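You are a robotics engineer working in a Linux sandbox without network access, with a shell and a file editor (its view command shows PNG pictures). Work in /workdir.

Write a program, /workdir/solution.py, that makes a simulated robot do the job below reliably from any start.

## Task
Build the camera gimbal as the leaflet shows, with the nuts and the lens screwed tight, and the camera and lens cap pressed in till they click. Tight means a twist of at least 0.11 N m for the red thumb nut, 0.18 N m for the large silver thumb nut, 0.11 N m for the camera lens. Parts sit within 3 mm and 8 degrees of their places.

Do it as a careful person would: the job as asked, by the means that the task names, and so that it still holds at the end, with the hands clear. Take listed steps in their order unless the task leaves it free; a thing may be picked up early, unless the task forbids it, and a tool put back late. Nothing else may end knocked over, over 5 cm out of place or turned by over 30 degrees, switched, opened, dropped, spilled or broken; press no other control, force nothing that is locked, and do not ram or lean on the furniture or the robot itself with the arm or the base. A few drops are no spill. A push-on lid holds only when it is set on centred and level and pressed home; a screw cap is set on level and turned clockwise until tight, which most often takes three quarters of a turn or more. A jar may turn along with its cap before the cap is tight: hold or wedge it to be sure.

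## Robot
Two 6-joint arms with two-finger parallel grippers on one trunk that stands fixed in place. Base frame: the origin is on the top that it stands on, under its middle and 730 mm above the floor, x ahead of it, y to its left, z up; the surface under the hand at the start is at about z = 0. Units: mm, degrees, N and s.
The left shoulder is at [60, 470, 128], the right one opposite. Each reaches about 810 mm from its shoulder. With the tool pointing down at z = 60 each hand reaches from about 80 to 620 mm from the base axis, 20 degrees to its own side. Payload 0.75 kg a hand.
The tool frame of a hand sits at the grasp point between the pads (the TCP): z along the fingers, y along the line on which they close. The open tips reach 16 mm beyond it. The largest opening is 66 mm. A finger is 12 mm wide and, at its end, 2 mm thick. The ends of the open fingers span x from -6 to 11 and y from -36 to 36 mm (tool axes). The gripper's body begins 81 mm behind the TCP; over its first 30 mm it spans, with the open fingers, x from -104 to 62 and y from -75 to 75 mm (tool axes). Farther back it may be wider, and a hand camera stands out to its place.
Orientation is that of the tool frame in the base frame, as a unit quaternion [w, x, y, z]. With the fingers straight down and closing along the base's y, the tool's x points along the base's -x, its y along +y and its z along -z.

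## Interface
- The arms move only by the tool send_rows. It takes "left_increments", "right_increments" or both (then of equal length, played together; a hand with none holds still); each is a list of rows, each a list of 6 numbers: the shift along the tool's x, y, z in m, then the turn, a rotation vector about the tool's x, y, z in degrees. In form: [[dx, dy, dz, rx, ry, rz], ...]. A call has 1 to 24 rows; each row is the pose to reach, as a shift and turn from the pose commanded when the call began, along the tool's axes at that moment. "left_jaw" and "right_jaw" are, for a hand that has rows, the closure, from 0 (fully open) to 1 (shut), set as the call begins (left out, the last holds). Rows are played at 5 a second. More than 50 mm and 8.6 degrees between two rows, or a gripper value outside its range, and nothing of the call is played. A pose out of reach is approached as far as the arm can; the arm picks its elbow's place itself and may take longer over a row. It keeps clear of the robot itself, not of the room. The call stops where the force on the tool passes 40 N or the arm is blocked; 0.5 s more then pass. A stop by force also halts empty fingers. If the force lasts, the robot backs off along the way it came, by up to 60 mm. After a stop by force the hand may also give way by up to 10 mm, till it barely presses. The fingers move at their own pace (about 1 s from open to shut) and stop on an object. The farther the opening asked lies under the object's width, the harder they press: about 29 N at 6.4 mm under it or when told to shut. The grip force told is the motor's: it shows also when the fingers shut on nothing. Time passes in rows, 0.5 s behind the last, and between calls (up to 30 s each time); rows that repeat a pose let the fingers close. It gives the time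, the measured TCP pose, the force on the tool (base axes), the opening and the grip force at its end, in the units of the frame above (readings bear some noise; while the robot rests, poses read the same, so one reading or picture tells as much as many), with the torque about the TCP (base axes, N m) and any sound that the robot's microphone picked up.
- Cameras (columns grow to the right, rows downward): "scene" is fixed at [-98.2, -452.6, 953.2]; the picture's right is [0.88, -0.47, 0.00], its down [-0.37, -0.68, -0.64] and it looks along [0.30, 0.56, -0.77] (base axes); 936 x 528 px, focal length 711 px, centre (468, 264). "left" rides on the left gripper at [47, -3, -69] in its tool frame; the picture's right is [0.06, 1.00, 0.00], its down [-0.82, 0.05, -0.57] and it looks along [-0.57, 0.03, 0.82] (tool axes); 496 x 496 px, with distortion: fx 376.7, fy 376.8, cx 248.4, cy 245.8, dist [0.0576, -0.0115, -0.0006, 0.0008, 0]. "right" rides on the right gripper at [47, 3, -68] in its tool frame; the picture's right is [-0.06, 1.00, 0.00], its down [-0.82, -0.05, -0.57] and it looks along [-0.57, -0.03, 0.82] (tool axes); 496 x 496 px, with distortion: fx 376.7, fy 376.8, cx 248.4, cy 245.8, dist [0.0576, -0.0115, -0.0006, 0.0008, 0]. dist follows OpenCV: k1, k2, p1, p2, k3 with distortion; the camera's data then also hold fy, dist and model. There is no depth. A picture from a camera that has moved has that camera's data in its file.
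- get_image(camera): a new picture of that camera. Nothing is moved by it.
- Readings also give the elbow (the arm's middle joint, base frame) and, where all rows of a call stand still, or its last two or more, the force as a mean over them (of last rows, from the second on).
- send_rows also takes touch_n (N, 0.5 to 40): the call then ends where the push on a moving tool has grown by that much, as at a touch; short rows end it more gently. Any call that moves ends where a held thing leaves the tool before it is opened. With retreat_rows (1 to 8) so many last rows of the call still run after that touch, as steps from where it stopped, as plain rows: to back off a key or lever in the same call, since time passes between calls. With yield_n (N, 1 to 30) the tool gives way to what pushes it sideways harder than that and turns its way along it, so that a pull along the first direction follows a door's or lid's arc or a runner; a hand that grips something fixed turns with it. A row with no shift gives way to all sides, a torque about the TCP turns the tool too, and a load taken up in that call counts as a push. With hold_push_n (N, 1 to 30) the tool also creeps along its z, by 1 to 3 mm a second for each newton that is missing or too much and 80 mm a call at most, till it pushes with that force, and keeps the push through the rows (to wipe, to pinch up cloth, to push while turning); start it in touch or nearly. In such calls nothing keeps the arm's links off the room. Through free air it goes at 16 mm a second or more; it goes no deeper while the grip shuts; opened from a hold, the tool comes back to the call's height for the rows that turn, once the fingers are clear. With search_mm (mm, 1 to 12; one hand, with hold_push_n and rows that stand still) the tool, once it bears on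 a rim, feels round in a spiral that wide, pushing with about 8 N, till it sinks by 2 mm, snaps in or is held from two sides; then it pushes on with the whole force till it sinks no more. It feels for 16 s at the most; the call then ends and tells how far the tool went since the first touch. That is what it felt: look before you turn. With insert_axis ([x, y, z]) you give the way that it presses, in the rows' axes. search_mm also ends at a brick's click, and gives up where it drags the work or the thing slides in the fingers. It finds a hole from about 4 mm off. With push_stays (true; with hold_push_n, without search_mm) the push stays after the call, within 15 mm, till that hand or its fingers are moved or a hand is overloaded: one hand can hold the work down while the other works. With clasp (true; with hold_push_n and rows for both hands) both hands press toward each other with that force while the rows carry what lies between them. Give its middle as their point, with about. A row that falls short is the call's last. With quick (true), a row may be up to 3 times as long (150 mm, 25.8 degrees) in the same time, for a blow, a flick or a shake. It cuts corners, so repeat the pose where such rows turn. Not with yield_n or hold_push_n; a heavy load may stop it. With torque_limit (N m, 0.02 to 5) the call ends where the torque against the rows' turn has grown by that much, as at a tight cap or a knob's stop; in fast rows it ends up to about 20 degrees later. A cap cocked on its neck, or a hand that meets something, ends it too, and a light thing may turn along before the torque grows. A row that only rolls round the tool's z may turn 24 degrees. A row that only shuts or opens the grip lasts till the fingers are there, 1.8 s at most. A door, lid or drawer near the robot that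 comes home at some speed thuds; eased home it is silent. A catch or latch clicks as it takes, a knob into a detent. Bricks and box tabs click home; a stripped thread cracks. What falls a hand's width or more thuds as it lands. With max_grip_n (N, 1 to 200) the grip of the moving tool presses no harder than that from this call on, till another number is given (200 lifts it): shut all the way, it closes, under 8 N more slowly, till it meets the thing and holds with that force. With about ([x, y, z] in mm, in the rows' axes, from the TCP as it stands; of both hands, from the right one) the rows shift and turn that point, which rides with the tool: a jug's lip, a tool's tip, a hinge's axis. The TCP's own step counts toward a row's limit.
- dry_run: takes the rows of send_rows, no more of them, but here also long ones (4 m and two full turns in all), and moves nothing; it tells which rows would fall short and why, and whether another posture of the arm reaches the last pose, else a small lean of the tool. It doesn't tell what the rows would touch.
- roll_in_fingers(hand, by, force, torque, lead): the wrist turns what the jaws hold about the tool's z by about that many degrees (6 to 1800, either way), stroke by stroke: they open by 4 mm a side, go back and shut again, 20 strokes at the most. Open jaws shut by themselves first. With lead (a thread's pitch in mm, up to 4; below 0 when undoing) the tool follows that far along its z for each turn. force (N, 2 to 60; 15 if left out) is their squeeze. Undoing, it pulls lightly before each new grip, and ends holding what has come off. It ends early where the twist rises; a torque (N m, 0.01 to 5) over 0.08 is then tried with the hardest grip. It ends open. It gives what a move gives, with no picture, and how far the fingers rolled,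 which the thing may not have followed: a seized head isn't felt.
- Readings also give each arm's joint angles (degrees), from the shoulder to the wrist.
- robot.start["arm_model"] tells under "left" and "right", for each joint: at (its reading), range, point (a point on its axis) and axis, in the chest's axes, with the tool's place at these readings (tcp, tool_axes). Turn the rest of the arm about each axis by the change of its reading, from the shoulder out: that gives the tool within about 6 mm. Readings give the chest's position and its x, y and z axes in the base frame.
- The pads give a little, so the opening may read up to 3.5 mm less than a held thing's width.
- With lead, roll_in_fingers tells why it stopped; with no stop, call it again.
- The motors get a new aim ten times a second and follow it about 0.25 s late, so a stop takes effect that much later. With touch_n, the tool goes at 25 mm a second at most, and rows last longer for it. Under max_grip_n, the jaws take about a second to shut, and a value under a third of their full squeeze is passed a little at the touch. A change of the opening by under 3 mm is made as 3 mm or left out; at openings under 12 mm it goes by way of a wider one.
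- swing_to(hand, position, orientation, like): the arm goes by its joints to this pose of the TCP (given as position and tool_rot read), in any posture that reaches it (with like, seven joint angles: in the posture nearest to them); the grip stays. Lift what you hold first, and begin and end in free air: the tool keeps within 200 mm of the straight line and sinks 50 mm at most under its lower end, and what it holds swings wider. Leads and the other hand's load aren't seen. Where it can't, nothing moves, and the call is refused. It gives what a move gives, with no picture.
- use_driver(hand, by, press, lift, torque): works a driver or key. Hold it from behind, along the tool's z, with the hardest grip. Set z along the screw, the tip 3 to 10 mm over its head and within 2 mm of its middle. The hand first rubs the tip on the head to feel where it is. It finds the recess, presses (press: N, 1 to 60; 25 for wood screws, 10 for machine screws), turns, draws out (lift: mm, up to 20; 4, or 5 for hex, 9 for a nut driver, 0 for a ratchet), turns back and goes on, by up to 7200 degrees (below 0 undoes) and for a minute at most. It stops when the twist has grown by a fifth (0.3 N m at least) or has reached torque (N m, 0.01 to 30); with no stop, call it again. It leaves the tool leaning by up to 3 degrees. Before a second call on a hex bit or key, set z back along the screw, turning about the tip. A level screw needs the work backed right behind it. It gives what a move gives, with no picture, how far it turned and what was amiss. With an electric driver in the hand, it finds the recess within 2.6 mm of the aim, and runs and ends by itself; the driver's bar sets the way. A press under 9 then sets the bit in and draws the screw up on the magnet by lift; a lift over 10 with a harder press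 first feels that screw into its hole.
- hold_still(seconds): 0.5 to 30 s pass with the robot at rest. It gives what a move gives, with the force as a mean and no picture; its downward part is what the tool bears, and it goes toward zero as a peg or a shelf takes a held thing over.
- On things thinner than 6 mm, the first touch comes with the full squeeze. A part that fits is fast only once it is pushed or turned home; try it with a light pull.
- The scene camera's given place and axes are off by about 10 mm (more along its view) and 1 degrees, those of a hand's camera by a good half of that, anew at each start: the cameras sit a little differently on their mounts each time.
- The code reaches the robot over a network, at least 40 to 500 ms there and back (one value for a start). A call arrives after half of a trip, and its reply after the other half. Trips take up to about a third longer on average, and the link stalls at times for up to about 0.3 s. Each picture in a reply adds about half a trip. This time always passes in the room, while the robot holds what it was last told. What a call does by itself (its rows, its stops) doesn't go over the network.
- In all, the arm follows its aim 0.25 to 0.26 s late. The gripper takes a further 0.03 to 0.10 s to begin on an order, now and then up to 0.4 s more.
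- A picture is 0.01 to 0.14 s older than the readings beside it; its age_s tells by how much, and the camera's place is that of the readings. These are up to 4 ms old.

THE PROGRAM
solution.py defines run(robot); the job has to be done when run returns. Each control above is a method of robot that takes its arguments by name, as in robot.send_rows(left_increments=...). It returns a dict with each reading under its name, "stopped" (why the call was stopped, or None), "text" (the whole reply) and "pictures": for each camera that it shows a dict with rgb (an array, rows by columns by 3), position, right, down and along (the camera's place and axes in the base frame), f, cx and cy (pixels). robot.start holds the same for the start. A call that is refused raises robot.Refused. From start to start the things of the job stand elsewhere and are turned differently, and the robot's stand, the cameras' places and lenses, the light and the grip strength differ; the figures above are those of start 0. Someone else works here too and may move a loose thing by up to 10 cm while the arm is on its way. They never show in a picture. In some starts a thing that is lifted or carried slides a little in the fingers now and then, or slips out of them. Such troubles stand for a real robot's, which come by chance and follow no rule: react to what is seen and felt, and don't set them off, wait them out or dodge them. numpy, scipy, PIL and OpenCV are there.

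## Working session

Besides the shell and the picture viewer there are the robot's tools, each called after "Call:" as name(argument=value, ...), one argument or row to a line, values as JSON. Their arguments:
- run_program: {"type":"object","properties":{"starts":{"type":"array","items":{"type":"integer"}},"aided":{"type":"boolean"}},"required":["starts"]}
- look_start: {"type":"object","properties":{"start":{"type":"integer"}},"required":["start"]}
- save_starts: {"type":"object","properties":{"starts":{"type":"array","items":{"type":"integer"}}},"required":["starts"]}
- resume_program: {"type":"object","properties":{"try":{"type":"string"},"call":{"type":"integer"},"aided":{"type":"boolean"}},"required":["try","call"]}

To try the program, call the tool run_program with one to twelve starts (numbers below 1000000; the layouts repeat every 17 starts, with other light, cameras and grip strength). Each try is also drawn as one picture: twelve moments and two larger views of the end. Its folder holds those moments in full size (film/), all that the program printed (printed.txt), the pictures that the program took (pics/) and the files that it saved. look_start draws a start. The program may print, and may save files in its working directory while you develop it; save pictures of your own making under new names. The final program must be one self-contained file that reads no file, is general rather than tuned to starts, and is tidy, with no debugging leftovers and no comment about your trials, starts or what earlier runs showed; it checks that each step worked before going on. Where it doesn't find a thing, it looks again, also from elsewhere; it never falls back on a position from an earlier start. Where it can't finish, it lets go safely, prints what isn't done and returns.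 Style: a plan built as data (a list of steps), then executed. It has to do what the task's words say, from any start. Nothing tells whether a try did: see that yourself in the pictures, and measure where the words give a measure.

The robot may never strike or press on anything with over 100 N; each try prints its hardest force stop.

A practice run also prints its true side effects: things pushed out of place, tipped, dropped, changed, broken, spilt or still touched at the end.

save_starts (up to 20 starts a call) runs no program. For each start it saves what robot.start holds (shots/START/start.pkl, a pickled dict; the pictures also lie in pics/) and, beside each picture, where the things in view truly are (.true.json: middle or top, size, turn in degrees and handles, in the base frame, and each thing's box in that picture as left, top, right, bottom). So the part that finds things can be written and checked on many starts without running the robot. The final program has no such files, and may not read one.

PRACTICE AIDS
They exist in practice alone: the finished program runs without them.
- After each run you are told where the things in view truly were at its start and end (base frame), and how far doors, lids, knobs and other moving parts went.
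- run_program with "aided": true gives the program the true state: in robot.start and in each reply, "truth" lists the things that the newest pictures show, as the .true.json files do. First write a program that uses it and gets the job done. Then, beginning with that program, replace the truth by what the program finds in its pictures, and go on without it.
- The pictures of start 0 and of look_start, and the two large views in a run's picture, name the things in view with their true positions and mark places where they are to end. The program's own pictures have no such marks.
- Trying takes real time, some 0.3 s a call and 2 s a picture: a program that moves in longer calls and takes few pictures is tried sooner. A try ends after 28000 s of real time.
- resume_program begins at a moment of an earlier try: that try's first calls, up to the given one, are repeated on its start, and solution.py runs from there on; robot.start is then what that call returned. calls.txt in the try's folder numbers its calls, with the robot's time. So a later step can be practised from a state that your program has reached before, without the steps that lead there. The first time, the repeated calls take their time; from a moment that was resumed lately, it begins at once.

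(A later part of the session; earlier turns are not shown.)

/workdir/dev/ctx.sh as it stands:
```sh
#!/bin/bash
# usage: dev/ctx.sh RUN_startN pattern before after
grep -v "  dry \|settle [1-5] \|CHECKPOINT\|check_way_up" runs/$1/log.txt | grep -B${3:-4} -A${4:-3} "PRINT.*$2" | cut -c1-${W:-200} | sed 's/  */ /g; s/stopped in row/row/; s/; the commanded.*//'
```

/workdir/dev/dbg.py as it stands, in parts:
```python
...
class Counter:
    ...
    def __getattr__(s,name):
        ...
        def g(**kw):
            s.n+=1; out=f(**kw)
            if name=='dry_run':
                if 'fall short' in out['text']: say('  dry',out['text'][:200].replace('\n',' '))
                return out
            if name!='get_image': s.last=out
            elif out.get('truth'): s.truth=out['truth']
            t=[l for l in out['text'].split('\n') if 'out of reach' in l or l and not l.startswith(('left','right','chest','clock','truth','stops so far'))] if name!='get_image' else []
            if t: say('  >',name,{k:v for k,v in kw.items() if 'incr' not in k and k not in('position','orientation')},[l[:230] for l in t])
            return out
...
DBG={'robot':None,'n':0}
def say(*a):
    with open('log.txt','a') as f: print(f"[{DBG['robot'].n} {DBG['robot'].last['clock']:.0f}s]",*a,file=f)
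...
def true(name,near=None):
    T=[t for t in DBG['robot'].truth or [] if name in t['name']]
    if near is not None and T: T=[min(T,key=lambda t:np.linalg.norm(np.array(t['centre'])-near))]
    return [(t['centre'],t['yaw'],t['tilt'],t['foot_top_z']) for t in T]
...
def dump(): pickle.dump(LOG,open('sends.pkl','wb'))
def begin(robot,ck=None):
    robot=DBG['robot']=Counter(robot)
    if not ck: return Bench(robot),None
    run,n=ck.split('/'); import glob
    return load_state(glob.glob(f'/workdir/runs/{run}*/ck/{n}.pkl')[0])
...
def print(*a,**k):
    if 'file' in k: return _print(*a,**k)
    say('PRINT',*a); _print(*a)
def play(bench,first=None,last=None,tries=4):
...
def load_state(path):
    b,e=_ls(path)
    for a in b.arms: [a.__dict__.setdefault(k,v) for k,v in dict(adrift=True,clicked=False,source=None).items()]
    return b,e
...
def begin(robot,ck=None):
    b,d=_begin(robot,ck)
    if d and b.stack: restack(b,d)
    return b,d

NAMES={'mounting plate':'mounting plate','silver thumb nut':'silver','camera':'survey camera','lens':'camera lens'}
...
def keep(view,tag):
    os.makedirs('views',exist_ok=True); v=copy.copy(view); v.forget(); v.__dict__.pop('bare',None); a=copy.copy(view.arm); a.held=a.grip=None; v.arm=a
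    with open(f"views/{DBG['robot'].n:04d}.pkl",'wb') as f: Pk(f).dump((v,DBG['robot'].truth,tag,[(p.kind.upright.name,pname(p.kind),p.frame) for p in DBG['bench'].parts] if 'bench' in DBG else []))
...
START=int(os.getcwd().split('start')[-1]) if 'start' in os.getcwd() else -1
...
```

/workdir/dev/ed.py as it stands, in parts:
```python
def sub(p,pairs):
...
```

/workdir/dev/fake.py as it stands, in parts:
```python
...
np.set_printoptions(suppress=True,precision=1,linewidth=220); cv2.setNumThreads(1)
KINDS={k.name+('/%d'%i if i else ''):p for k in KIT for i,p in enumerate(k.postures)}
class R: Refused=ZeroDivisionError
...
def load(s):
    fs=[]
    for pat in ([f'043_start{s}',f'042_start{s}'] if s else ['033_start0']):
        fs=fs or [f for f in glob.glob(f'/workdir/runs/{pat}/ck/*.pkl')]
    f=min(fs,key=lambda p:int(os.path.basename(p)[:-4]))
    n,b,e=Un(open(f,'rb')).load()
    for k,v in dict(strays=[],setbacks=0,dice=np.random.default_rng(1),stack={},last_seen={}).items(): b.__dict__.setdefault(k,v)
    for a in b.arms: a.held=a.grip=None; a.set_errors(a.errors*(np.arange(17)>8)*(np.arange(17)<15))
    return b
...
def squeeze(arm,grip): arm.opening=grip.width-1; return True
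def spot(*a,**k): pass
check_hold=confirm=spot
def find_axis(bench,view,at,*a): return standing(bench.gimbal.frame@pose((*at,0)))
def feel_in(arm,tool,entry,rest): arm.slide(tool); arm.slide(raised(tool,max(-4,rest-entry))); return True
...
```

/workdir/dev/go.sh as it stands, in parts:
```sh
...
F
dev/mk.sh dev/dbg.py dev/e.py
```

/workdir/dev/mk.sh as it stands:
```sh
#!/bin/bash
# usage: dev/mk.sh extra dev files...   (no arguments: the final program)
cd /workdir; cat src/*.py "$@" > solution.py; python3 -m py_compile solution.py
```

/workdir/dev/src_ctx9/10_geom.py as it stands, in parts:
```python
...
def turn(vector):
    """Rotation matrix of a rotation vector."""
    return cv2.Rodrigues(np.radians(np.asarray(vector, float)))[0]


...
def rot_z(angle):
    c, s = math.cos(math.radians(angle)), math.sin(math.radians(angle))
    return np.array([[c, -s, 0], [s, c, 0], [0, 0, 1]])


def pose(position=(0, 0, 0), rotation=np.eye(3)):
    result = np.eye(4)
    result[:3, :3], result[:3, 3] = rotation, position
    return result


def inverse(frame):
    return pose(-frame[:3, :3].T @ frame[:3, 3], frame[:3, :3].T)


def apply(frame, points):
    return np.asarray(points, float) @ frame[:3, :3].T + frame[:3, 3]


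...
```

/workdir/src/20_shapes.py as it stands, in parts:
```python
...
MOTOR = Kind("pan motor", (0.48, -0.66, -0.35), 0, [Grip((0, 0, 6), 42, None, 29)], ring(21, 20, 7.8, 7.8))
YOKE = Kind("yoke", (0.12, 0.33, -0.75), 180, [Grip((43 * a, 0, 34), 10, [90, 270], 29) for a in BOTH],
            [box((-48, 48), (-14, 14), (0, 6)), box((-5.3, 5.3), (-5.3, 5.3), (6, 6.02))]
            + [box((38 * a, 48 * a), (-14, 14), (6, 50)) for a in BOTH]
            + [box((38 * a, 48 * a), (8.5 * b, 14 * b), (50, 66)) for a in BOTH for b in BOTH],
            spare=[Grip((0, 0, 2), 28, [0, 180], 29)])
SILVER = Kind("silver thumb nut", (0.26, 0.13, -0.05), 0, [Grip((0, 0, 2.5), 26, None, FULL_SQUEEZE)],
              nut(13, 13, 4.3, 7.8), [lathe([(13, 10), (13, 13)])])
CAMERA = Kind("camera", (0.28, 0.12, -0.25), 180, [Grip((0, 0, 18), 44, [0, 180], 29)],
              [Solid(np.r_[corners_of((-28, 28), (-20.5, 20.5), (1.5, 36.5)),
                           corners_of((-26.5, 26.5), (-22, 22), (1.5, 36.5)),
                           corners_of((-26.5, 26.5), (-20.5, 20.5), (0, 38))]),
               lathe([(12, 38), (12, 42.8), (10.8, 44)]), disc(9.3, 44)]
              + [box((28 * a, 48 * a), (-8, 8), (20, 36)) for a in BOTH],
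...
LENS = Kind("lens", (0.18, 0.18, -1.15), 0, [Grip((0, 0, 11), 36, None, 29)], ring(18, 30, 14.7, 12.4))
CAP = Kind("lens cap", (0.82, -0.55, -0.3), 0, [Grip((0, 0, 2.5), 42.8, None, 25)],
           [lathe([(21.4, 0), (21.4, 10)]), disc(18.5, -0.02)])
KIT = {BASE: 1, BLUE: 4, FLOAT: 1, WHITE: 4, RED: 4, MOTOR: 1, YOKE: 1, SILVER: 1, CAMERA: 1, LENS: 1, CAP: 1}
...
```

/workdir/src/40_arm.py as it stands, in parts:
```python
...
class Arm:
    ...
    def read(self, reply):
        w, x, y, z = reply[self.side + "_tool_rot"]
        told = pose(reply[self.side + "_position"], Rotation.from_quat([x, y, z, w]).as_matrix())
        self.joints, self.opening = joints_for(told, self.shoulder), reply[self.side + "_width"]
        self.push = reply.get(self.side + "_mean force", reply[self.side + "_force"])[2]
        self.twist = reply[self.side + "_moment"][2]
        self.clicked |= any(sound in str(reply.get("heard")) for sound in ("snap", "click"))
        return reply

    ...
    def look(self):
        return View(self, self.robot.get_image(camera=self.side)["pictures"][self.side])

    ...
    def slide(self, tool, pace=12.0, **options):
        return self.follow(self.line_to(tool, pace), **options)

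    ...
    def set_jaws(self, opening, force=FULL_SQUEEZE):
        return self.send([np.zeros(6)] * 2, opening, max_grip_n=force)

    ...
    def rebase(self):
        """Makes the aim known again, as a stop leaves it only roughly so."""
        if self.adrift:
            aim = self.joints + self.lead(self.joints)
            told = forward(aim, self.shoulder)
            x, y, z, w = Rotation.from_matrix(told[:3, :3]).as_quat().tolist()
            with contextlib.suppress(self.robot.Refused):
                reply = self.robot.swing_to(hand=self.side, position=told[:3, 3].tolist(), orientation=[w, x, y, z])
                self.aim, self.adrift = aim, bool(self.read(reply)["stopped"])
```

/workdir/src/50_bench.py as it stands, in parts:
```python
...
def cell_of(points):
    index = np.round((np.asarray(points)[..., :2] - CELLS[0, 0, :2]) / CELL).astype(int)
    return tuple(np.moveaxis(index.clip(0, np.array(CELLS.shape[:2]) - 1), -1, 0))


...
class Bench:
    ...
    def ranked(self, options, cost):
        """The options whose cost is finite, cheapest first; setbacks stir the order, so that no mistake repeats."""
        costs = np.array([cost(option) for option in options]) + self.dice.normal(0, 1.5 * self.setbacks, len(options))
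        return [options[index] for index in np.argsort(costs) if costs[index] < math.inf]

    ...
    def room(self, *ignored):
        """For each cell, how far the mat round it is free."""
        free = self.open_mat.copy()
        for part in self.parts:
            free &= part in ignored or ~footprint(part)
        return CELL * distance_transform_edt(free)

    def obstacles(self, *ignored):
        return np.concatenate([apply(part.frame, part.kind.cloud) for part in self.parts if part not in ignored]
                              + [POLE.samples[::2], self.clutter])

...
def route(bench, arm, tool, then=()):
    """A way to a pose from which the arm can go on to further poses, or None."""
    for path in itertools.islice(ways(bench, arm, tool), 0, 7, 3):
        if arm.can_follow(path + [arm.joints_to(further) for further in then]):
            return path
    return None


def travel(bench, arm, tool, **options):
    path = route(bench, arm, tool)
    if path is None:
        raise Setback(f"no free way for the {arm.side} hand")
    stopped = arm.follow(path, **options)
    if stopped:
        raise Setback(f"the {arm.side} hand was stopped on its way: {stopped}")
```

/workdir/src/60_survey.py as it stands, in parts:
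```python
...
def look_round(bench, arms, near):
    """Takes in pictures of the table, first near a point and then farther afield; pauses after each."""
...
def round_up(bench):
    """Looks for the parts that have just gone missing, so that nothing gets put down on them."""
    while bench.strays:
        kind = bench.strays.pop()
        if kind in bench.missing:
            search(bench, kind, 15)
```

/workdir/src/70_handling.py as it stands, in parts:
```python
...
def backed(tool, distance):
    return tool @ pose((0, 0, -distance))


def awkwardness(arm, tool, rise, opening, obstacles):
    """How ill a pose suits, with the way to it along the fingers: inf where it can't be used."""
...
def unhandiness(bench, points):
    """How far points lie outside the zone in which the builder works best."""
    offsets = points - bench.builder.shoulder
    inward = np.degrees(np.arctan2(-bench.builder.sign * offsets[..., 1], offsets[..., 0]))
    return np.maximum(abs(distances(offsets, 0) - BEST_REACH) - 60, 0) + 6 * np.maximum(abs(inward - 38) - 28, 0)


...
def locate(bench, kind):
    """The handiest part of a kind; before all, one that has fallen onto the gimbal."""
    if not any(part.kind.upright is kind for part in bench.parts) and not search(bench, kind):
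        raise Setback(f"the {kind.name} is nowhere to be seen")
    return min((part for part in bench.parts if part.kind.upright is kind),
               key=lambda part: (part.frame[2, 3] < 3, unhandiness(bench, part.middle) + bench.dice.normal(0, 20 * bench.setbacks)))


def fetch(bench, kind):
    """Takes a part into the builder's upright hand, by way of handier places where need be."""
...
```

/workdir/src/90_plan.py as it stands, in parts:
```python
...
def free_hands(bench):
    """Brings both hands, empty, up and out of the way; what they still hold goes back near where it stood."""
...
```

```bash
cd /workdir && cat > /tmp/p3.py <<'E'
import sys; sys.path.insert(0,'dev')
from ed import sub
sub('src/40_arm.py',[
('''        self.twist = reply[self.side + "_moment"][2]
''','''        self.twist, self.posture = reply[self.side + "_moment"][2], list(reply[self.side + "_joint angles"])
'''),
('''position=told[:3, 3].tolist(), orientation=[w, x, y, z])
''','''position=told[:3, 3].tolist(), orientation=[w, x, y, z],
                                            like=self.posture)
''')])
sub('dev/fake.py',[("for pat in ([f'043_start{s}',f'042_start{s}'] if s else ['033_start0']):","for pat in [f'0{r}_start{s}' for r in range(60,41,-1)]:"),
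("def spot(*a,**k): pass","def spot(*a,**k): pass\ndef look_round(*a): yield None\nArm.rebase=spot"),
("KINDS={k.name+('/%d'%i if i else ''):p for k in KIT for i,p in enumerate(k.postures)}","KINDS={k.name+('/%d'%i if i else ''):p for k in KIT for i,p in enumerate(k.postures)}")])
sub('dev/dbg.py',[("k not in('position','orientation')","k not in('position','orientation','like')"),("dict(adrift=True,clicked=False,source=None)","dict(adrift=True,clicked=False,source=None,posture=DBG['robot'].start[a.side+'_joint angles'])")])
E
python3 /tmp/p3.py; (python3 dev/fake.py 18 19 20 21 22 23 41 25 > /tmp/a1.txt 2>&1 &); timeout 570 python3 dev/fake.py 43 27 45 46 47 48 49 50 34 2>&1 | cut -c1-250; sleep 5; cut -c1-250 /tmp/a1.txt
```

```text
43 OK 18s [372. 378.] 27 bluL-15 redL-15 silR lenR lenR
27 OK 25s [324. 174.] 32 redL30 bluL15 bluL-15 whiL15 whiL15 redR panL30 yokR-15 camR lenR
45 OK 25s [384. 474.] 29 bluL-15 redL30 panR15 yokL30 silR lenR lenR15
46 OK 18s [384. 390.] 27 redL15 silR30 camR lenR lenR
47 OK 22s [288. 222.] 30 bluL15 bluL15 bluR redL15 panR silL15 camL30 lenR lenR
48 OK 21s [384. 366.] 29 bluL-15 whiL15 whiR redL30 redL15 panR camR lenR lenR
49 OK 23s [288. 234.] 32 bluL30 bluL30 bluL-15 redL-15 redL15 panR yokR15 yokL15 silR camR lenR
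50 OK 18s [384. 366.] 31 bluL15 whiL15 redL15 panR yokR silR lenR lenR
34 OK 15s [264. 198.] 28 whiL-25 redR panL15 yokR silR42 camR lenR lenR
18 OK 23s [384. 426.] 30 whiL15 redL15 panR15 yokR silR camR lenR lenL15
19 OK 23s [396. 390.] 32 bluL15 bluL30 whiL15 redL15 panR yokR-15 silR camL15 lenR lenL42
20 OK 18s [372. 342.] 31 bluR-15 bluR whiL15 whiL15 redL15 yokR silR camR lenR lenL15
21 OK 29s [384. 366.] 31 bluL15 whiL15 redL15 panR-15 yokR silR camR15 lenR-15 lenR
22 OK 34s [360. 366.] 34 bluL15 bluL30 bluR15 whiL15 whiL-15 whiR redL15 panR yokR silR camR lenR30 lenR
23 OK 24s [360. 354.] 33 bluL15 whiL15 whiR whiR redR panR yokR30 silR lenR lenR
41 OK 26s [372. 366.] 34 bluL15 bluL-25 bluR15 whiL15 whiL15 redL15 redL-15 panR15 panL15 yokR camR lenR lenR15
```

```bash
cd /workdir && cat /tmp/a1.txt | tail -1 | cut -c1-200; cat > dev/e27.py <<'E'
def tr(kind,near): return true(NAMES.get(kind.name,kind.name),near)
def drop_on(bench,kind,off,tilt=np.eye(3),h=25):
    part=locate(bench,kind); arm=bench.builder
    fetch(bench,kind)
    for small in sorted([p for p in bench.parts if p.kind.radius<14],key=lambda p:unhandiness(bench,p.middle)-bench.room(part,p)[cell_of(p.middle)]):
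        for f in bench.ranked([pose(small.frame[:3,3]+[0,0,h],rot_z(y))@pose(off,tilt) for y in range(0,360,20)],lambda f:awkwardness(arm,f@inverse(arm.hold),20,30,bench.obstacles(part))+(math.inf if bench.room(*[p for p in bench.parts if p.kind.radius<14 or p is part])[cell_of(apply(f,kind.cloud))].min()<10 else 0)):
            if route(bench,arm,f@inverse(arm.hold)):
                travel(bench,arm,f@inverse(arm.hold)); arm.set_jaws(min(66,arm.opening+14)); arm.slide(backed(arm.tool,60)); arm.set_jaws(0)
                keep(arm.look(),'dropped'); say(' DROPPED',kind.name,'on',small.kind.name,small.middle,tr(kind,f[:3,3]))
                free_hands(bench); round_up(bench); return
def refetch(bench,kind):
    for bench.setbacks in range(4):
        try: fetch(bench,kind); print('fetched',kind.name); free_hands(bench); round_up(bench); return
        except Setback as e: print(e); free_hands(bench); round_up(bench)
    print('NOT fetched',kind.name)
TESTS={51:[(CAMERA,(18,5,0)),(MOTOR,(14,0,0)),(YOKE,(30,0,0))],
       52:[(CAP,(13,0,0)),(CAMERA,(0,-45,12),turn((55,0,0))),(LENS,(12,0,0))],
       53:[(CAMERA,(0,14,0)),(YOKE,(10,9,0)),(MOTOR,(10,0,0))],
       54:[(CAMERA,(0,45,12),turn((-55,0,0))),(CAMERA,(34,0,0)),(SILVER,(8,0,0))]}
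def run(robot):
    bench,done=begin(robot,None); DBG['bench']=bench
    if START not in TESTS: return play(bench,None,None,8)
    play(bench,None,'find the parts')
    for test in TESTS[START]:
        try:
            bench.setbacks=0; drop_on(bench,*test); refetch(bench,test[0])
        except Setback as e: print('test',e); free_hands(bench); round_up(bench)
        except Exception: print(traceback.format_exc()[-700:])
    dump()
E
dev/mk.sh dev/dbg.py dev/e27.py
```

```text
25 OK 19s [264. 198.] 32 mouR bluL30 bluR redL30 yokR silR camR lenR lenR
```

Call:
run_program(
  starts=[51,52,53,54,60],
  aided=true,
)

```text
start 51: the program ran to its end; ended at 664 s after 438 calls; force stops 0; side effects: none; picture: runs/051_start51/film.png
truly, at the start (base frame, mm): gimbal mounting plate middle [267.0, 248.0, 24.0], turned 96.0 degrees; tall blue damper middle [299.0, 5.0, 8.0], turned 125.0 degrees; short white damper middle [357.0, 322.0, 6.0], turned 93.0 degrees; tall blue damper middle [224.0, -6.0, 8.0], turned -95.0 degrees; short white damper middle [136.0, 360.0, 6.0], turned -109.0 degrees; tall blue damper middle [351.0, -31.0, 8.0], turned 71.0 degrees; short white damper middle [375.0, 135.0, 6.0], turned 172.0 degrees; tall blue damper middle [431.0, 83.0, 8.0], turned 125.0 degrees; short white damper middle [343.0, 415.0, 6.0], turned 126.0 degrees; floating plate middle [462.0, 280.0, 20.0], turned -90.0 degrees; pan motor middle [479.0, 11.0, 10.0], turned -144.0 degrees; gimbal yoke middle [360.0, -121.0, 33.0], turned 138.0 degrees; red thumb nut middle [300.0, 380.0, 6.0], turned 64.0 degrees; red thumb nut middle [400.0, 28.0, 6.0], turned -59.0 degrees; red thumb nut middle [405.0, -34.0, 6.0], turned 101.0 degrees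; red thumb nut middle [468.0, 411.0, 6.0], turned -3.0 degrees
truly, at the end (base frame, mm): gimbal mounting plate middle [267.0, 248.0, 24.0], turned 96.0 degrees; tall blue damper middle [299.0, 5.0, 8.0], turned 125.0 degrees; tall blue damper middle [224.0, -6.0, 8.0], turned -95.0 degrees; short white damper middle [136.0, 360.0, 6.0], turned -109.0 degrees; tall blue damper middle [351.0, -31.0, 8.0], turned 71.0 degrees; short white damper middle [375.0, 135.0, 6.0], turned 172.0 degrees; tall blue damper middle [431.0, 83.0, 8.0], turned 125.0 degrees; floating plate middle [462.0, 280.0, 20.0], turned -90.0 degrees; pan motor middle [166.0, 104.0, 10.0], turned 158.0 degrees; gimbal yoke middle [106.0, 224.0, 33.0], turned -40.0 degrees; red thumb nut middle [300.0, 380.0, 6.0], turned 64.0 degrees; red thumb nut middle [400.0, 28.0, 6.0], turned -59.0 degrees; red thumb nut middle [405.0, -34.0, 6.0], turned 101.0 degrees; red thumb nut middle [468.0, 412.0, 6.0], turned -4.0 degrees; large silver thumb nut middle [63.0, -73.0, 7.0], turned -72.0 degrees; survey camera middle [312.0, 87.0, 22.0], turned -160.0 degrees
test the camera is not where it was
fetched pan motor
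fetched yoke

start 52: the program ran to its end; ended at 3066 s after 1778 calls; force stops 0; side effects: none; picture: runs/051_start52/film.png
truly, at the start (base frame, mm): gimbal mounting plate middle [328.0, 62.0, 24.0], turned 13.0 degrees; tall blue damper middle [441.0, 152.0, 8.0], turned 139.0 degrees; short white damper middle [361.0, 154.0, 6.0], turned -96.0 degrees; tall blue damper middle [263.0, 195.0, 8.0], turned 4.0 degrees; short white damper middle [240.0, 321.0, 6.0], turned 174.0 degrees; tall blue damper middle [299.0, 289.0, 8.0], turned -147.0 degrees; short white damper middle [106.0, 218.0, 6.0], turned 13.0 degrees; tall blue damper middle [339.0, 383.0, 8.0], turned -157.0 degrees; short white damper middle [274.0, 395.0, 6.0], turned 126.0 degrees; floating plate middle [418.0, 267.0, 20.0], turned -85.0 degrees; pan motor middle [180.0, -293.0, 10.0], turned -89.0 degrees; gimbal yoke middle [235.0, -189.0, 33.0], turned -12.0 degrees; red thumb nut middle [212.0, 136.0, 6.0], turned 165.0 degrees; red thumb nut middle [220.0, -47.0, 6.0], turned -29.0 degrees; red thumb nut middle [150.0, 167.0, 6.0], turned -8.0 degrees; red thumb nut middle [214.0, 77.0, 6.0], turned 120.0 degrees
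truly, at the end (base frame, mm): gimbal mounting plate middle [328.0, 62.0, 24.0], turned 13.0 degrees; tall blue damper middle [441.0, 152.0, 8.0], turned 139.0 degrees; short white damper middle [361.0, 154.0, 6.0], turned -96.0 degrees; tall blue damper middle [253.0, 132.0, 9.0], turned 115.0 degrees; short white damper middle [240.0, 321.0, 6.0], turned 174.0 degrees; tall blue damper middle [299.0, 289.0, 8.0], turned -147.0 degrees; short white damper middle [106.0, 218.0, 6.0], turned 13.0 degrees; tall blue damper middle [339.0, 383.0, 8.0], turned -157.0 degrees; short white damper middle [274.0, 395.0, 6.0], turned 126.0 degrees; floating plate middle [418.0, 267.0, 20.0], turned -85.0 degrees; pan motor middle [180.0, -293.0, 10.0], turned -89.0 degrees; gimbal yoke middle [235.0, -189.0, 33.0], turned -12.0 degrees; red thumb nut middle [212.0, 136.0, 6.0], turned 165.0 degrees; red thumb nut middle [220.0, -47.0, 6.0], turned -29.0 degrees; red thumb nut middle [150.0, 167.0, 6.0], turned -8.0 degrees; red thumb nut middle [214.0, 77.0, 6.0], turned 120.0 degrees
the lens cap is nowhere to be seen
the lens cap is nowhere to be seen
the lens cap is nowhere to be seen
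the lens cap is nowhere to be seen
NOT fetched lens cap
fetched camera
fetched lens

start 53: the program ran to its end; ended at 908 s after 533 calls; force stops 0; side effects: none; picture: runs/051_start53/film.png
truly, at the start (base frame, mm): gimbal mounting plate middle [279.0, -20.0, 24.0], turned 140.0 degrees; tall blue damper middle [438.0, 136.0, 8.0], turned -17.0 degrees; short white damper middle [225.0, 280.0, 6.0], turned 76.0 degrees; tall blue damper middle [321.0, 200.0, 8.0], turned -145.0 degrees; short white damper middle [229.0, 230.0, 6.0], turned -54.0 degrees; tall blue damper middle [199.0, 342.0, 8.0], turned 150.0 degrees; short white damper middle [152.0, 159.0, 6.0], turned -164.0 degrees; tall blue damper middle [120.0, -43.0, 8.0], turned 146.0 degrees; short white damper middle [277.0, 264.0, 6.0], turned 49.0 degrees; floating plate middle [412.0, 230.0, 20.0], turned -90.0 degrees; pan motor middle [369.0, -161.0, 10.0], turned 167.0 degrees; gimbal yoke middle [139.0, -254.0, 33.0], turned 160.0 degrees; red thumb nut middle [114.0, 248.0, 6.0], turned 34.0 degrees; red thumb nut middle [299.0, 313.0, 6.0], turned -94.0 degrees; red thumb nut middle [502.0, 312.0, 6.0], turned 95.0 degrees; red thumb nut middle [302.0, 421.0, 6.0], turned -18.0 degrees
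truly, at the end (base frame, mm): gimbal mounting plate middle [279.0, -20.0, 24.0], turned 140.0 degrees; tall blue damper middle [438.0, 136.0, 8.0], turned -17.0 degrees; short white damper middle [225.0, 280.0, 6.0], turned 76.0 degrees; short white damper middle [229.0, 230.0, 6.0], turned -54.0 degrees; tall blue damper middle [199.0, 342.0, 8.0], turned 150.0 degrees; short white damper middle [152.0, 159.0, 6.0], turned -164.0 degrees; tall blue damper middle [120.0, -43.0, 8.0], turned 146.0 degrees; short white damper middle [277.0, 264.0, 6.0], turned 49.0 degrees; floating plate middle [412.0, 230.0, 20.0], turned -90.0 degrees; pan motor middle [375.0, 367.0, 10.0], turned -15.0 degrees; gimbal yoke middle [243.0, 140.0, 33.0], turned -161.0 degrees; red thumb nut middle [114.0, 248.0, 6.0], turned 34.0 degrees; red thumb nut middle [299.0, 313.0, 6.0], turned -94.0 degrees; red thumb nut middle [502.0, 312.0, 6.0], turned 95.0 degrees; red thumb nut middle [302.0, 421.0, 6.0], turned -23.0 degrees; large silver thumb nut middle [283.0, -280.0, 7.0], turned -92.0 degrees
fetched camera
fetched yoke
fetched pan motor

start 54: the program ran to its end; ended at 1111 s after 782 calls; force stops 0; side effects: none; picture: runs/051_start54/film.png
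truly, at the start (base frame, mm): gimbal mounting plate middle [350.0, 19.0, 24.0], turned -94.0 degrees; tall blue damper middle [494.0, -9.0, 8.0], turned 154.0 degrees; tall blue damper middle [320.0, -128.0, 8.0], turned -109.0 degrees; short white damper middle [484.0, 379.0, 6.0], turned 56.0 degrees; tall blue damper middle [223.0, 129.0, 8.0], turned 108.0 degrees; short white damper middle [302.0, 235.0, 6.0], turned -93.0 degrees; tall blue damper middle [401.0, 148.0, 8.0], turned -64.0 degrees; short white damper middle [83.0, 245.0, 6.0], turned 153.0 degrees; floating plate middle [465.0, 242.0, 20.0], turned -94.0 degrees; pan motor middle [247.0, 70.0, 10.0], turned 104.0 degrees; gimbal yoke middle [206.0, -160.0, 33.0], turned -17.0 degrees; red thumb nut middle [436.0, 110.0, 6.0], turned -94.0 degrees; red thumb nut middle [451.0, -24.0, 6.0], turned 93.0 degrees; red thumb nut middle [261.0, 216.0, 6.0], turned -164.0 degrees; red thumb nut middle [368.0, 219.0, 6.0], turned 166.0 degrees; large silver thumb nut middle [465.0, -234.0, 7.0], turned -125.0 degrees
truly, at the end (base frame, mm): gimbal mounting plate middle [350.0, 19.0, 24.0], turned -94.0 degrees; tall blue damper middle [494.0, -9.0, 8.0], turned 154.0 degrees; short white damper middle [163.0, 270.0, 6.0], turned 40.0 degrees; tall blue damper middle [320.0, -128.0, 8.0], turned -109.0 degrees; short white damper middle [484.0, 379.0, 6.0], turned 56.0 degrees; tall blue damper middle [223.0, 129.0, 8.0], turned 108.0 degrees; short white damper middle [302.0, 235.0, 6.0], turned -93.0 degrees; tall blue damper middle [401.0, 148.0, 8.0], turned -64.0 degrees; short white damper middle [83.0, 245.0, 6.0], turned 153.0 degrees; floating plate middle [465.0, 242.0, 20.0], turned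 -94.0 degrees; pan motor middle [247.0, 70.0, 10.0], turned 104.0 degrees; gimbal yoke middle [206.0, -160.0, 33.0], turned -17.0 degrees; red thumb nut middle [436.0, 110.0, 6.0], turned -94.0 degrees; red thumb nut middle [451.0, -24.0, 6.0], turned 93.0 degrees; red thumb nut middle [261.0, 216.0, 6.0], turned -164.0 degrees; red thumb nut middle [368.0, 220.0, 6.0], turned 167.0 degrees
fetched camera
fetched camera
the silver thumb nut is not where it was
the silver thumb nut is not where it was
the silver thumb nut is not where it was
the silver thumb nut is not where it was
NOT fetched silver thumb nut

start 60: the program ran to its end; ended at 2578 s after 1649 calls; force stops 0; side effects: none; picture: runs/051_start60/film.png
truly, at the start (base frame, mm): gimbal mounting plate middle [360.0, 180.0, 24.0], turned -90.0 degrees; tall blue damper middle [269.0, 201.0, 8.0], turned 144.0 degrees; short white damper middle [362.0, 72.0, 6.0], turned 68.0 degrees; tall blue damper middle [407.0, 288.0, 8.0], turned 145.0 degrees; short white damper middle [246.0, 162.0, 6.0], turned -78.0 degrees; tall blue damper middle [176.0, 534.0, 8.0], turned 41.0 degrees; short white damper middle [241.0, 329.0, 6.0], turned 92.0 degrees; tall blue damper middle [185.0, 258.0, 8.0], turned 167.0 degrees; short white damper middle [388.0, 355.0, 6.0], turned -12.0 degrees; floating plate middle [433.0, 540.0, 20.0], turned 51.0 degrees; pan motor middle [275.0, -2.0, 10.0], turned 8.0 degrees; gimbal yoke middle [202.0, 70.0, 33.0], turned -17.0 degrees; red thumb nut middle [288.0, 279.0, 6.0], turned 96.0 degrees; red thumb nut middle [246.0, 279.0, 6.0], turned 119.0 degrees; red thumb nut middle [434.0, 86.0, 6.0], turned -174.0 degrees; red thumb nut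 middle [193.0, 447.0, 6.0], turned -83.0 degrees
truly, at the end (base frame, mm): gimbal mounting plate middle [369.0, 210.0, 24.0], turned -76.0 degrees; tall blue damper middle [323.0, 247.0, 14.0], turned 174.0 degrees; short white damper middle [414.0, 175.0, 32.0], turned 60.0 degrees; short white damper middle [323.0, 246.0, 32.0], turned -70.0 degrees; tall blue damper middle [415.0, 175.0, 14.0], turned -39.0 degrees; short white damper middle [345.0, 158.0, 32.0], turned 86.0 degrees; tall blue damper middle [345.0, 158.0, 14.0], turned -180.0 degrees; floating plate middle [369.0, 210.0, 42.0], turned 104.0 degrees; pan motor middle [369.0, 210.0, 36.0], turned 14.0 degrees; gimbal yoke middle [369.0, 210.0, 79.0], turned 104.0 degrees; red thumb nut middle [323.0, 247.0, 44.0], turned 62.0 degrees; red thumb nut middle [393.0, 264.0, 44.0], turned 95.0 degrees; red thumb nut middle [345.0, 157.0, 44.0], turned 169.0 degrees; red thumb nut middle [415.0, 174.0, 44.0], turned 173.0 degrees; large silver thumb nut middle [369.0, 210.0, 58.0], turned 30.0 degrees; survey camera middle [369.0, 210.0, 98.0], turned 103.0 degrees
put on the blue damper 4: the blue damper is not where it was
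put on the red thumb nut 4: the gimbal is not where it was
DONE
```

```bash
cd /workdir; grep -c "out of reach" runs/051*/log.txt; for s in 51 52 53 54; do echo == $s; grep "DROPPED\|found\|PRINT\|search done" runs/051_start$s/log.txt | cut -c1-170 | sed 's/  */ /g' | head -24; done; dev/ctx.sh 051_start60 "gimbal is not" 5 6
```

```text
runs/051_start51/log.txt:0
runs/051_start52/log.txt:0
runs/051_start53/log.txt:0
runs/051_start54/log.txt:1
runs/051_start60/log.txt:0
== 51
[175 274s] PRINT test the camera is not where it was
[185 285s] found camera/2 [314. 86. 22.] yaw -73 true []
[185 285s] search done camera True 4
[230 357s] DROPPED pan motor on red thumb nut [468.77 410.11 6.01] [([487.0, 411.0, 18.0], -139.0, 26, [-4.0, 40.0])]
[249 384s] found pan motor/1 [492. 409. 12.] yaw 0 true [([487.0, 411.0, 18.0], -139.0, 26, [-4.0, 40.0])]
[249 384s] search done pan motor True 13
[283 436s] PRINT fetched pan motor
[303 458s] found pan motor/3 [168. 103. 10.] yaw 0 true [([166.0, 104.0, 10.0], 158.0, 0, [0.0, 20.0])]
[303 458s] search done pan motor True 4
[345 526s] DROPPED yoke on red thumb nut [468.77 410.11 6.01] [([445.0, 393.0, 42.0], -140.0, 11, [0.0, 84.0])]
[382 574s] found yoke/1 [447. 392. 41.] yaw 40 true [([445.0, 393.0, 42.0], -140.0, 11, [0.0, 84.0])]
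[382 574s] search done yoke True 31
[416 635s] PRINT fetched yoke
[438 664s] found yoke [107. 223. 33.] yaw 140 true [([106.0, 224.0, 33.0], -40.0, 0, [0.0, 66.0])]
[438 664s] search done yoke True 5
== 52
[193 371s] DROPPED lens cap on blue damper [259.21 193.5 8.01] []
[266 497s] search done lens cap False 67
[581 1031s] search done lens cap False 315
[581 1031s] PRINT the lens cap is nowhere to be seen
[902 1566s] search done lens cap False 317
[902 1566s] PRINT the lens cap is nowhere to be seen
[1218 2076s] search done lens cap False 312
[1218 2076s] PRINT the lens cap is nowhere to be seen
[1539 2611s] search done lens cap False 317
[1539 2611s] PRINT the lens cap is nowhere to be seen
[1543 2617s] PRINT NOT fetched lens cap
[1589 2708s] DROPPED camera on blue damper [259.21 193.5 8.01] []
[1606 2747s] found camera [275. 236. 22.] yaw 160 true []
[1606 2747s] search done camera True 11
[1614 2766s] PRINT fetched camera
[1633 2792s] found lens cap [234. 198. 5.] yaw -0 true []
[1633 2792s] found camera [311. 222. 22.] yaw 140 true []
[1633 2792s] search done camera True 4
[1637 2812s] found blue damper/1 [250. 132. 9.] yaw 26 true [([253.0, 132.0, 9.0], 115.0, 90, [-4.0, 21.0])]
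[1637 2812s] search done blue damper True 4
[1680 2891s] DROPPED lens on blue damper [334.49 382.28 8.01] []
[1695 2915s] found lens/1 [356. 420. 18.] yaw 84 true []
[1695 2915s] search done lens True 9
[1758 3036s] PRINT fetched lens
== 53
[195 342s] DROPPED camera on red thumb nut [297.91 420.81 6.01] []
[205 354s] found camera/1 [287. 395. 27.] yaw 159 true []
[205 354s] search done camera True 4
[234 409s] PRINT fetched camera
[254 438s] found camera [444. 451. 22.] yaw -0 true []
[254 438s] search done camera True 4
[298 524s] DROPPED yoke on red thumb nut [297.91 420.81 6.01] [([245.0, 442.0, 14.0], 73.0, 90, [0.0, 28.0])]
[317 562s] found yoke/2 [241. 442. 14.] yaw 163 true [([245.0, 442.0, 14.0], 73.0, 90, [0.0, 28.0])]
[317 562s] search done yoke True 13
[379 668s] PRINT fetched yoke
[399 695s] found yoke [239. 139. 33.] yaw 20 true [([243.0, 140.0, 33.0], -161.0, 0, [0.0, 66.0])]
[399 695s] search done yoke True 4
[463 800s] DROPPED pan motor on red thumb nut [297.91 420.81 6.01] [([295.0, 435.0, 19.0], -76.0, 29, [-2.0, 40.0])]
[482 831s] found pan motor/1 [290. 438. 13.] yaw 3 true [([295.0, 435.0, 19.0], -76.0, 29, [-2.0, 40.0])]
[482 831s] search done pan motor True 13
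[513 880s] PRINT fetched pan motor
[533 907s] found pan motor [371. 366. 10.] yaw 0 true [([375.0, 367.0, 10.0], -15.0, 0, [0.0, 20.0])]
[533 907s] search done pan motor True 4
== 54
[191 320s] DROPPED camera on red thumb nut [368.05 216.17 6.01] []
[202 332s] found camera [337. 182. 22.] yaw 141 true []
[202 332s] search done camera True 5
[210 351s] PRINT fetched camera
[230 376s] found camera [323. 162. 22.] yaw -0 true []
[230 376s] search done camera True 4
[245 409s] DROPPED camera on red thumb nut [368.05 216.17 6.01] []
[255 422s] found camera/1 [373. 181. 25.] yaw 103 true []
[255 422s] search done camera True 4
[288 476s] PRINT fetched camera
[312 513s] found camera [335. 426. 22.] yaw 160 true []
[312 513s] search done camera True 9
[360 592s] DROPPED silver thumb nut on red thumb nut [368.05 216.17 6.01] [([372.0, 225.0, 19.0], -64.0, 0, [12.0, 25.0])]
[430 676s] found silver thumb nut [381. 233. 7.] yaw 0 true [([372.0, 225.0, 19.0], -64.0, 0, [12.0, 25.0])]
[430 676s] search done silver thumb nut True 64
[434 680s] PRINT the silver thumb nut is not where it was
[511 789s] search done silver thumb nut False 71
[579 866s] found silver thumb nut [381. 233. 7.] yaw 0 true [([372.0, 225.0, 19.0], -64.0, 0, [12.0, 25.0])]
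[579 866s] search done silver thumb nut True 68
[583 874s] PRINT the silver thumb nut is not where it was
[655 963s] found silver thumb nut [381. 233. 7.] yaw -0 true [([372.0, 225.0, 19.0], -64.0, 0, [12.0, 25.0])]
[655 963s] search done silver thumb nut True 66
[659 968s] PRINT the silver thumb nut is not where it was
[707 1021s] found silver thumb nut [381. 233. 7.] yaw -0 true [([372.0, 225.0, 19.0], -64.0, 0, [12.0, 25.0])]
[868 1353s] dip 2.2 went 0.1 tcp [408.39 183.12 64.09] tilt 0.2 q6 2 w 18.6 Fz 5.5 Mz -0.07 part [406.77 184.63 45.03]
[872 1355s] HOLD red thumb nut q 0.83 [-1.3 0.2 2.7 -0.2 -9.5 -0. ] w 18.6 est [404.6 185.1 85.9] true [([404.0, 183.0, 83.0], -117.0, 16, [74.0, 92.0])]
[872 1355s] fit check_hold q 0.60 n 65 at [403.75 186.05 79.87] moved [-0.81 0.91 0.02] [-0. -0. 0.]
[872 1355s] fit spot q 0.06 n 195 at [402.26 178.36 0. ] moved [-3.75 -5.55 0. ] [0. 0. 6.4]
[872 1355s] fit spot q 0.15 n 243 at [420.43 191.61 0. ] moved [14.42 7.7 0. ] [ 0. -0. 4.6]
[872 1355s] PRINT put on the red thumb nut 4: the gimbal is not where it was
[880 1367s] feel_down True 1 tcp [338.18 350.53 23.18] tilt 0.3 q6 40 w 18.3 Fz 8.3 Mz -0.03 part [336.76 353.51 4.11]
[883 1370s] fit spot q 0.93 n 84 at [338.94 348.81 -0. ] moved [ 2.18 -4.71 -0. ] [-0. 0. -0.]
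[883 1370s] put down
[889 1376s] found red thumb nut [339. 349. 6.] yaw -0 true [([337.0, 348.0, 6.0], -138.0, 0, [0.0, 12.0])]
[889 1376s] search done red thumb nut True 4
[894 1384s] found gimbal [372. 209. 31.] yaw 102 true [([370.0, 208.0, 24.0], -78.0, 0, [0.0, 47.0])]
```

```bash
cd /workdir && dev/ctx.sh 051_start60 "gimbal is not" 22 0 | head -19 | cut -c1-180; grep -B3 -A3 "out of reach" runs/051_start54/log.txt | cut -c1-250; dev/ctx.sh 051_start51 "test the" 8 0
```

```text
[828 1289s] fit spot q 0.94 n 76 at [194.95 448.28 -0. ] moved [ 0.22 0.24 -0. ] [ 0. -0. 0.]
[833 1297s] picked red thumb nut by left lean -15 at [195. 448.] tcp [198.26 447.63 48.38] tilt 15.2 q6 -0 w 18.6 Fz -4.1 Mz 0.03 part [194.03 448.42 29.13]
[840 1307s] feel_down True 3 tcp [338.86 350.94 18.9 ] tilt 15.6 q6 4 w 18.6 Fz 4.65 Mz -0.04 part [335.06 353.17 -0.32]
[843 1310s] fit spot q 0.94 n 77 at [334.83 353.3 -0. ] moved [-0.22 0.13 -0. ] [-0. -0. 0.]
[843 1310s] put down
[847 1312s] fit spot q 0.90 n 84 at [334.93 353.19 -0. ] moved [ 0.1 -0.11 -0. ] [-0. -0. -0.]
[851 1319s] picked red thumb nut by left lean 0 at [335. 353.] tcp [334.2 353.23 48.8 ] tilt 0.3 q6 -0 w 18.6 Fz -3.3 Mz 0.01 part [333.45 353.47 29.74]
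[854 1322s] HOLD red thumb nut q 0.79 [-1.2 0.2 6.1 0.8 -1.1 -0. ] w 18.6 est [405.7 184.6 89.2] true [([403.0, 183.0, 86.0], -117.0, 1, [80.0, 92.0])]
[854 1322s] fit check_hold q 0.58 n 65 at [404.58 185.52 83.2 ] moved [-1.08 0.95 0. ] [-0. -0. 0.]
[854 1322s] fit spot q 0.69 n 191 at [406.01 183.91 0. ] moved [ 0.03 -0.34 0. ] [-0. -0. 0.]
[854 1322s] fit find_axis q 0.54 n 90 at [406.48 184.16 0. ] moved [0.47 0.25 0. ] [ 0. 0. -0.]
[862 1336s] settle 7 [-0.02 0.64 0.85]
[863 1337s] dip 4.8 went 0.3 tcp [408.46 183.17 68.61] tilt 0.4 q6 2 w 18.6 Fz 6.9 Mz -0.02 part [406.83 184.46 49.54]
[864 1339s] dip 2.2 went 0.0 tcp [408.65 183.07 68.61] tilt 0.4 q6 2 w 18.6 Fz 5.4 Mz 0.0 part [407.02 184.36 49.54]
[865 1344s] wiggle tcp [408.26 183.25 65.74] tilt 0.2 q6 2 w 18.6 Fz -0.1 Mz -0.01 part [406.63 184.63 46.67]
[866 1346s] dip 2.2 went 1.3 tcp [408.36 183.36 64.42] tilt 0.3 q6 2 w 18.6 Fz 0.8 Mz -0.01 part [406.65 184.77 45.36]
[867 1351s] wiggle tcp [408.39 183.12 64.19] tilt 0.2 q6 2 w 18.6 Fz 3.8 Mz -0.01 part [406.77 184.63 45.13]
[868 1353s] dip 2.2 went 0.1 tcp [408.39 183.12 64.09] tilt 0.2 q6 2 w 18.6 Fz 5.5 Mz -0.07 part [406.77 184.63 45.03]
[872 1355s] HOLD red thumb nut q 0.83 [-1.3 0.2 2.7 -0.2 -9.5 -0. ] w 18.6 est [404.6 185.1 85.9] true [([404.0, 183.0, 83.0], -117.0, 16, [74.0, 92.0])]
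[182 306s]   settle 3 [ 0.51  0.01 -0.35]
[184 309s]  picked camera by left lean 0 at [240. -21.] tcp [241.32 -22.69  59.74] tilt 0.9 q6 -12 w 43.5 Fz -4.2 Mz 0.0 part [239.55 -19.32  25.85]
[191 320s]  DROPPED camera on red thumb nut [368.05 216.17   6.01] []
[195 324s]   > send_rows {} ["left hand out of reach, approached as far as the arm can: row 4 (row 4: the arm would meet the robot's body; short by 8.0 mm and 0.0 degrees)"]
[202 332s]   found camera [337. 182.  22.] yaw 141 true []
[202 332s]  search done camera True 5
[206 343s]   fit spot q 0.72 n 228 at [337.22 181.92  -0.  ] moved [ 0.66  0.19 -0.  ] [-0.  -0.  -0.2]
[146 231s] parts [('blue damper', 352, -32), ('red thumb nut', 401, 27), ('blue damper', 224, -7), ('white damper', 376, 134), ('red thumb nut', 406, -35), ('blue damper', 300, 4), ('lens', 229, -117
[156 243s] fit spot q 0.75 n 249 at [462.69 -90.13 -0. ] moved [-0.18 0.53 -0. ] [ 0. -0. 0.3]
[160 251s] picked camera by right lean 0 at [463. -90.] tcp [462.41 -88.41 57.14] tilt 0.5 q6 -43 w 43.5 Fz -4.4 Mz -0.02 part [461.92 -91.51 22.94]
[166 260s] feel_down True 2 tcp [216.84 90.15 34. ] tilt 0.8 q6 54 w 43.5 Fz 6.61 Mz 0.0 part [214.11 88.72 -0.2 ]
[169 263s] fit spot q 0.67 n 249 at [214.62 89.09 -0. ] moved [ 0.51 0.37 -0. ] [-0. -0. 0.]
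[169 263s] put down
[175 274s] fit spot q 0.03 n 268 at [225.21 86.79 0. ] moved [10.59 -2.3 0. ] [0. 0. 6.1]
[175 274s] fit spot q 0.06 n 304 at [235.27 79.45 0. ] moved [20.65 -9.63 0. ] [-0. -0. -5.2]
[175 274s] PRINT test the camera is not where it was
```

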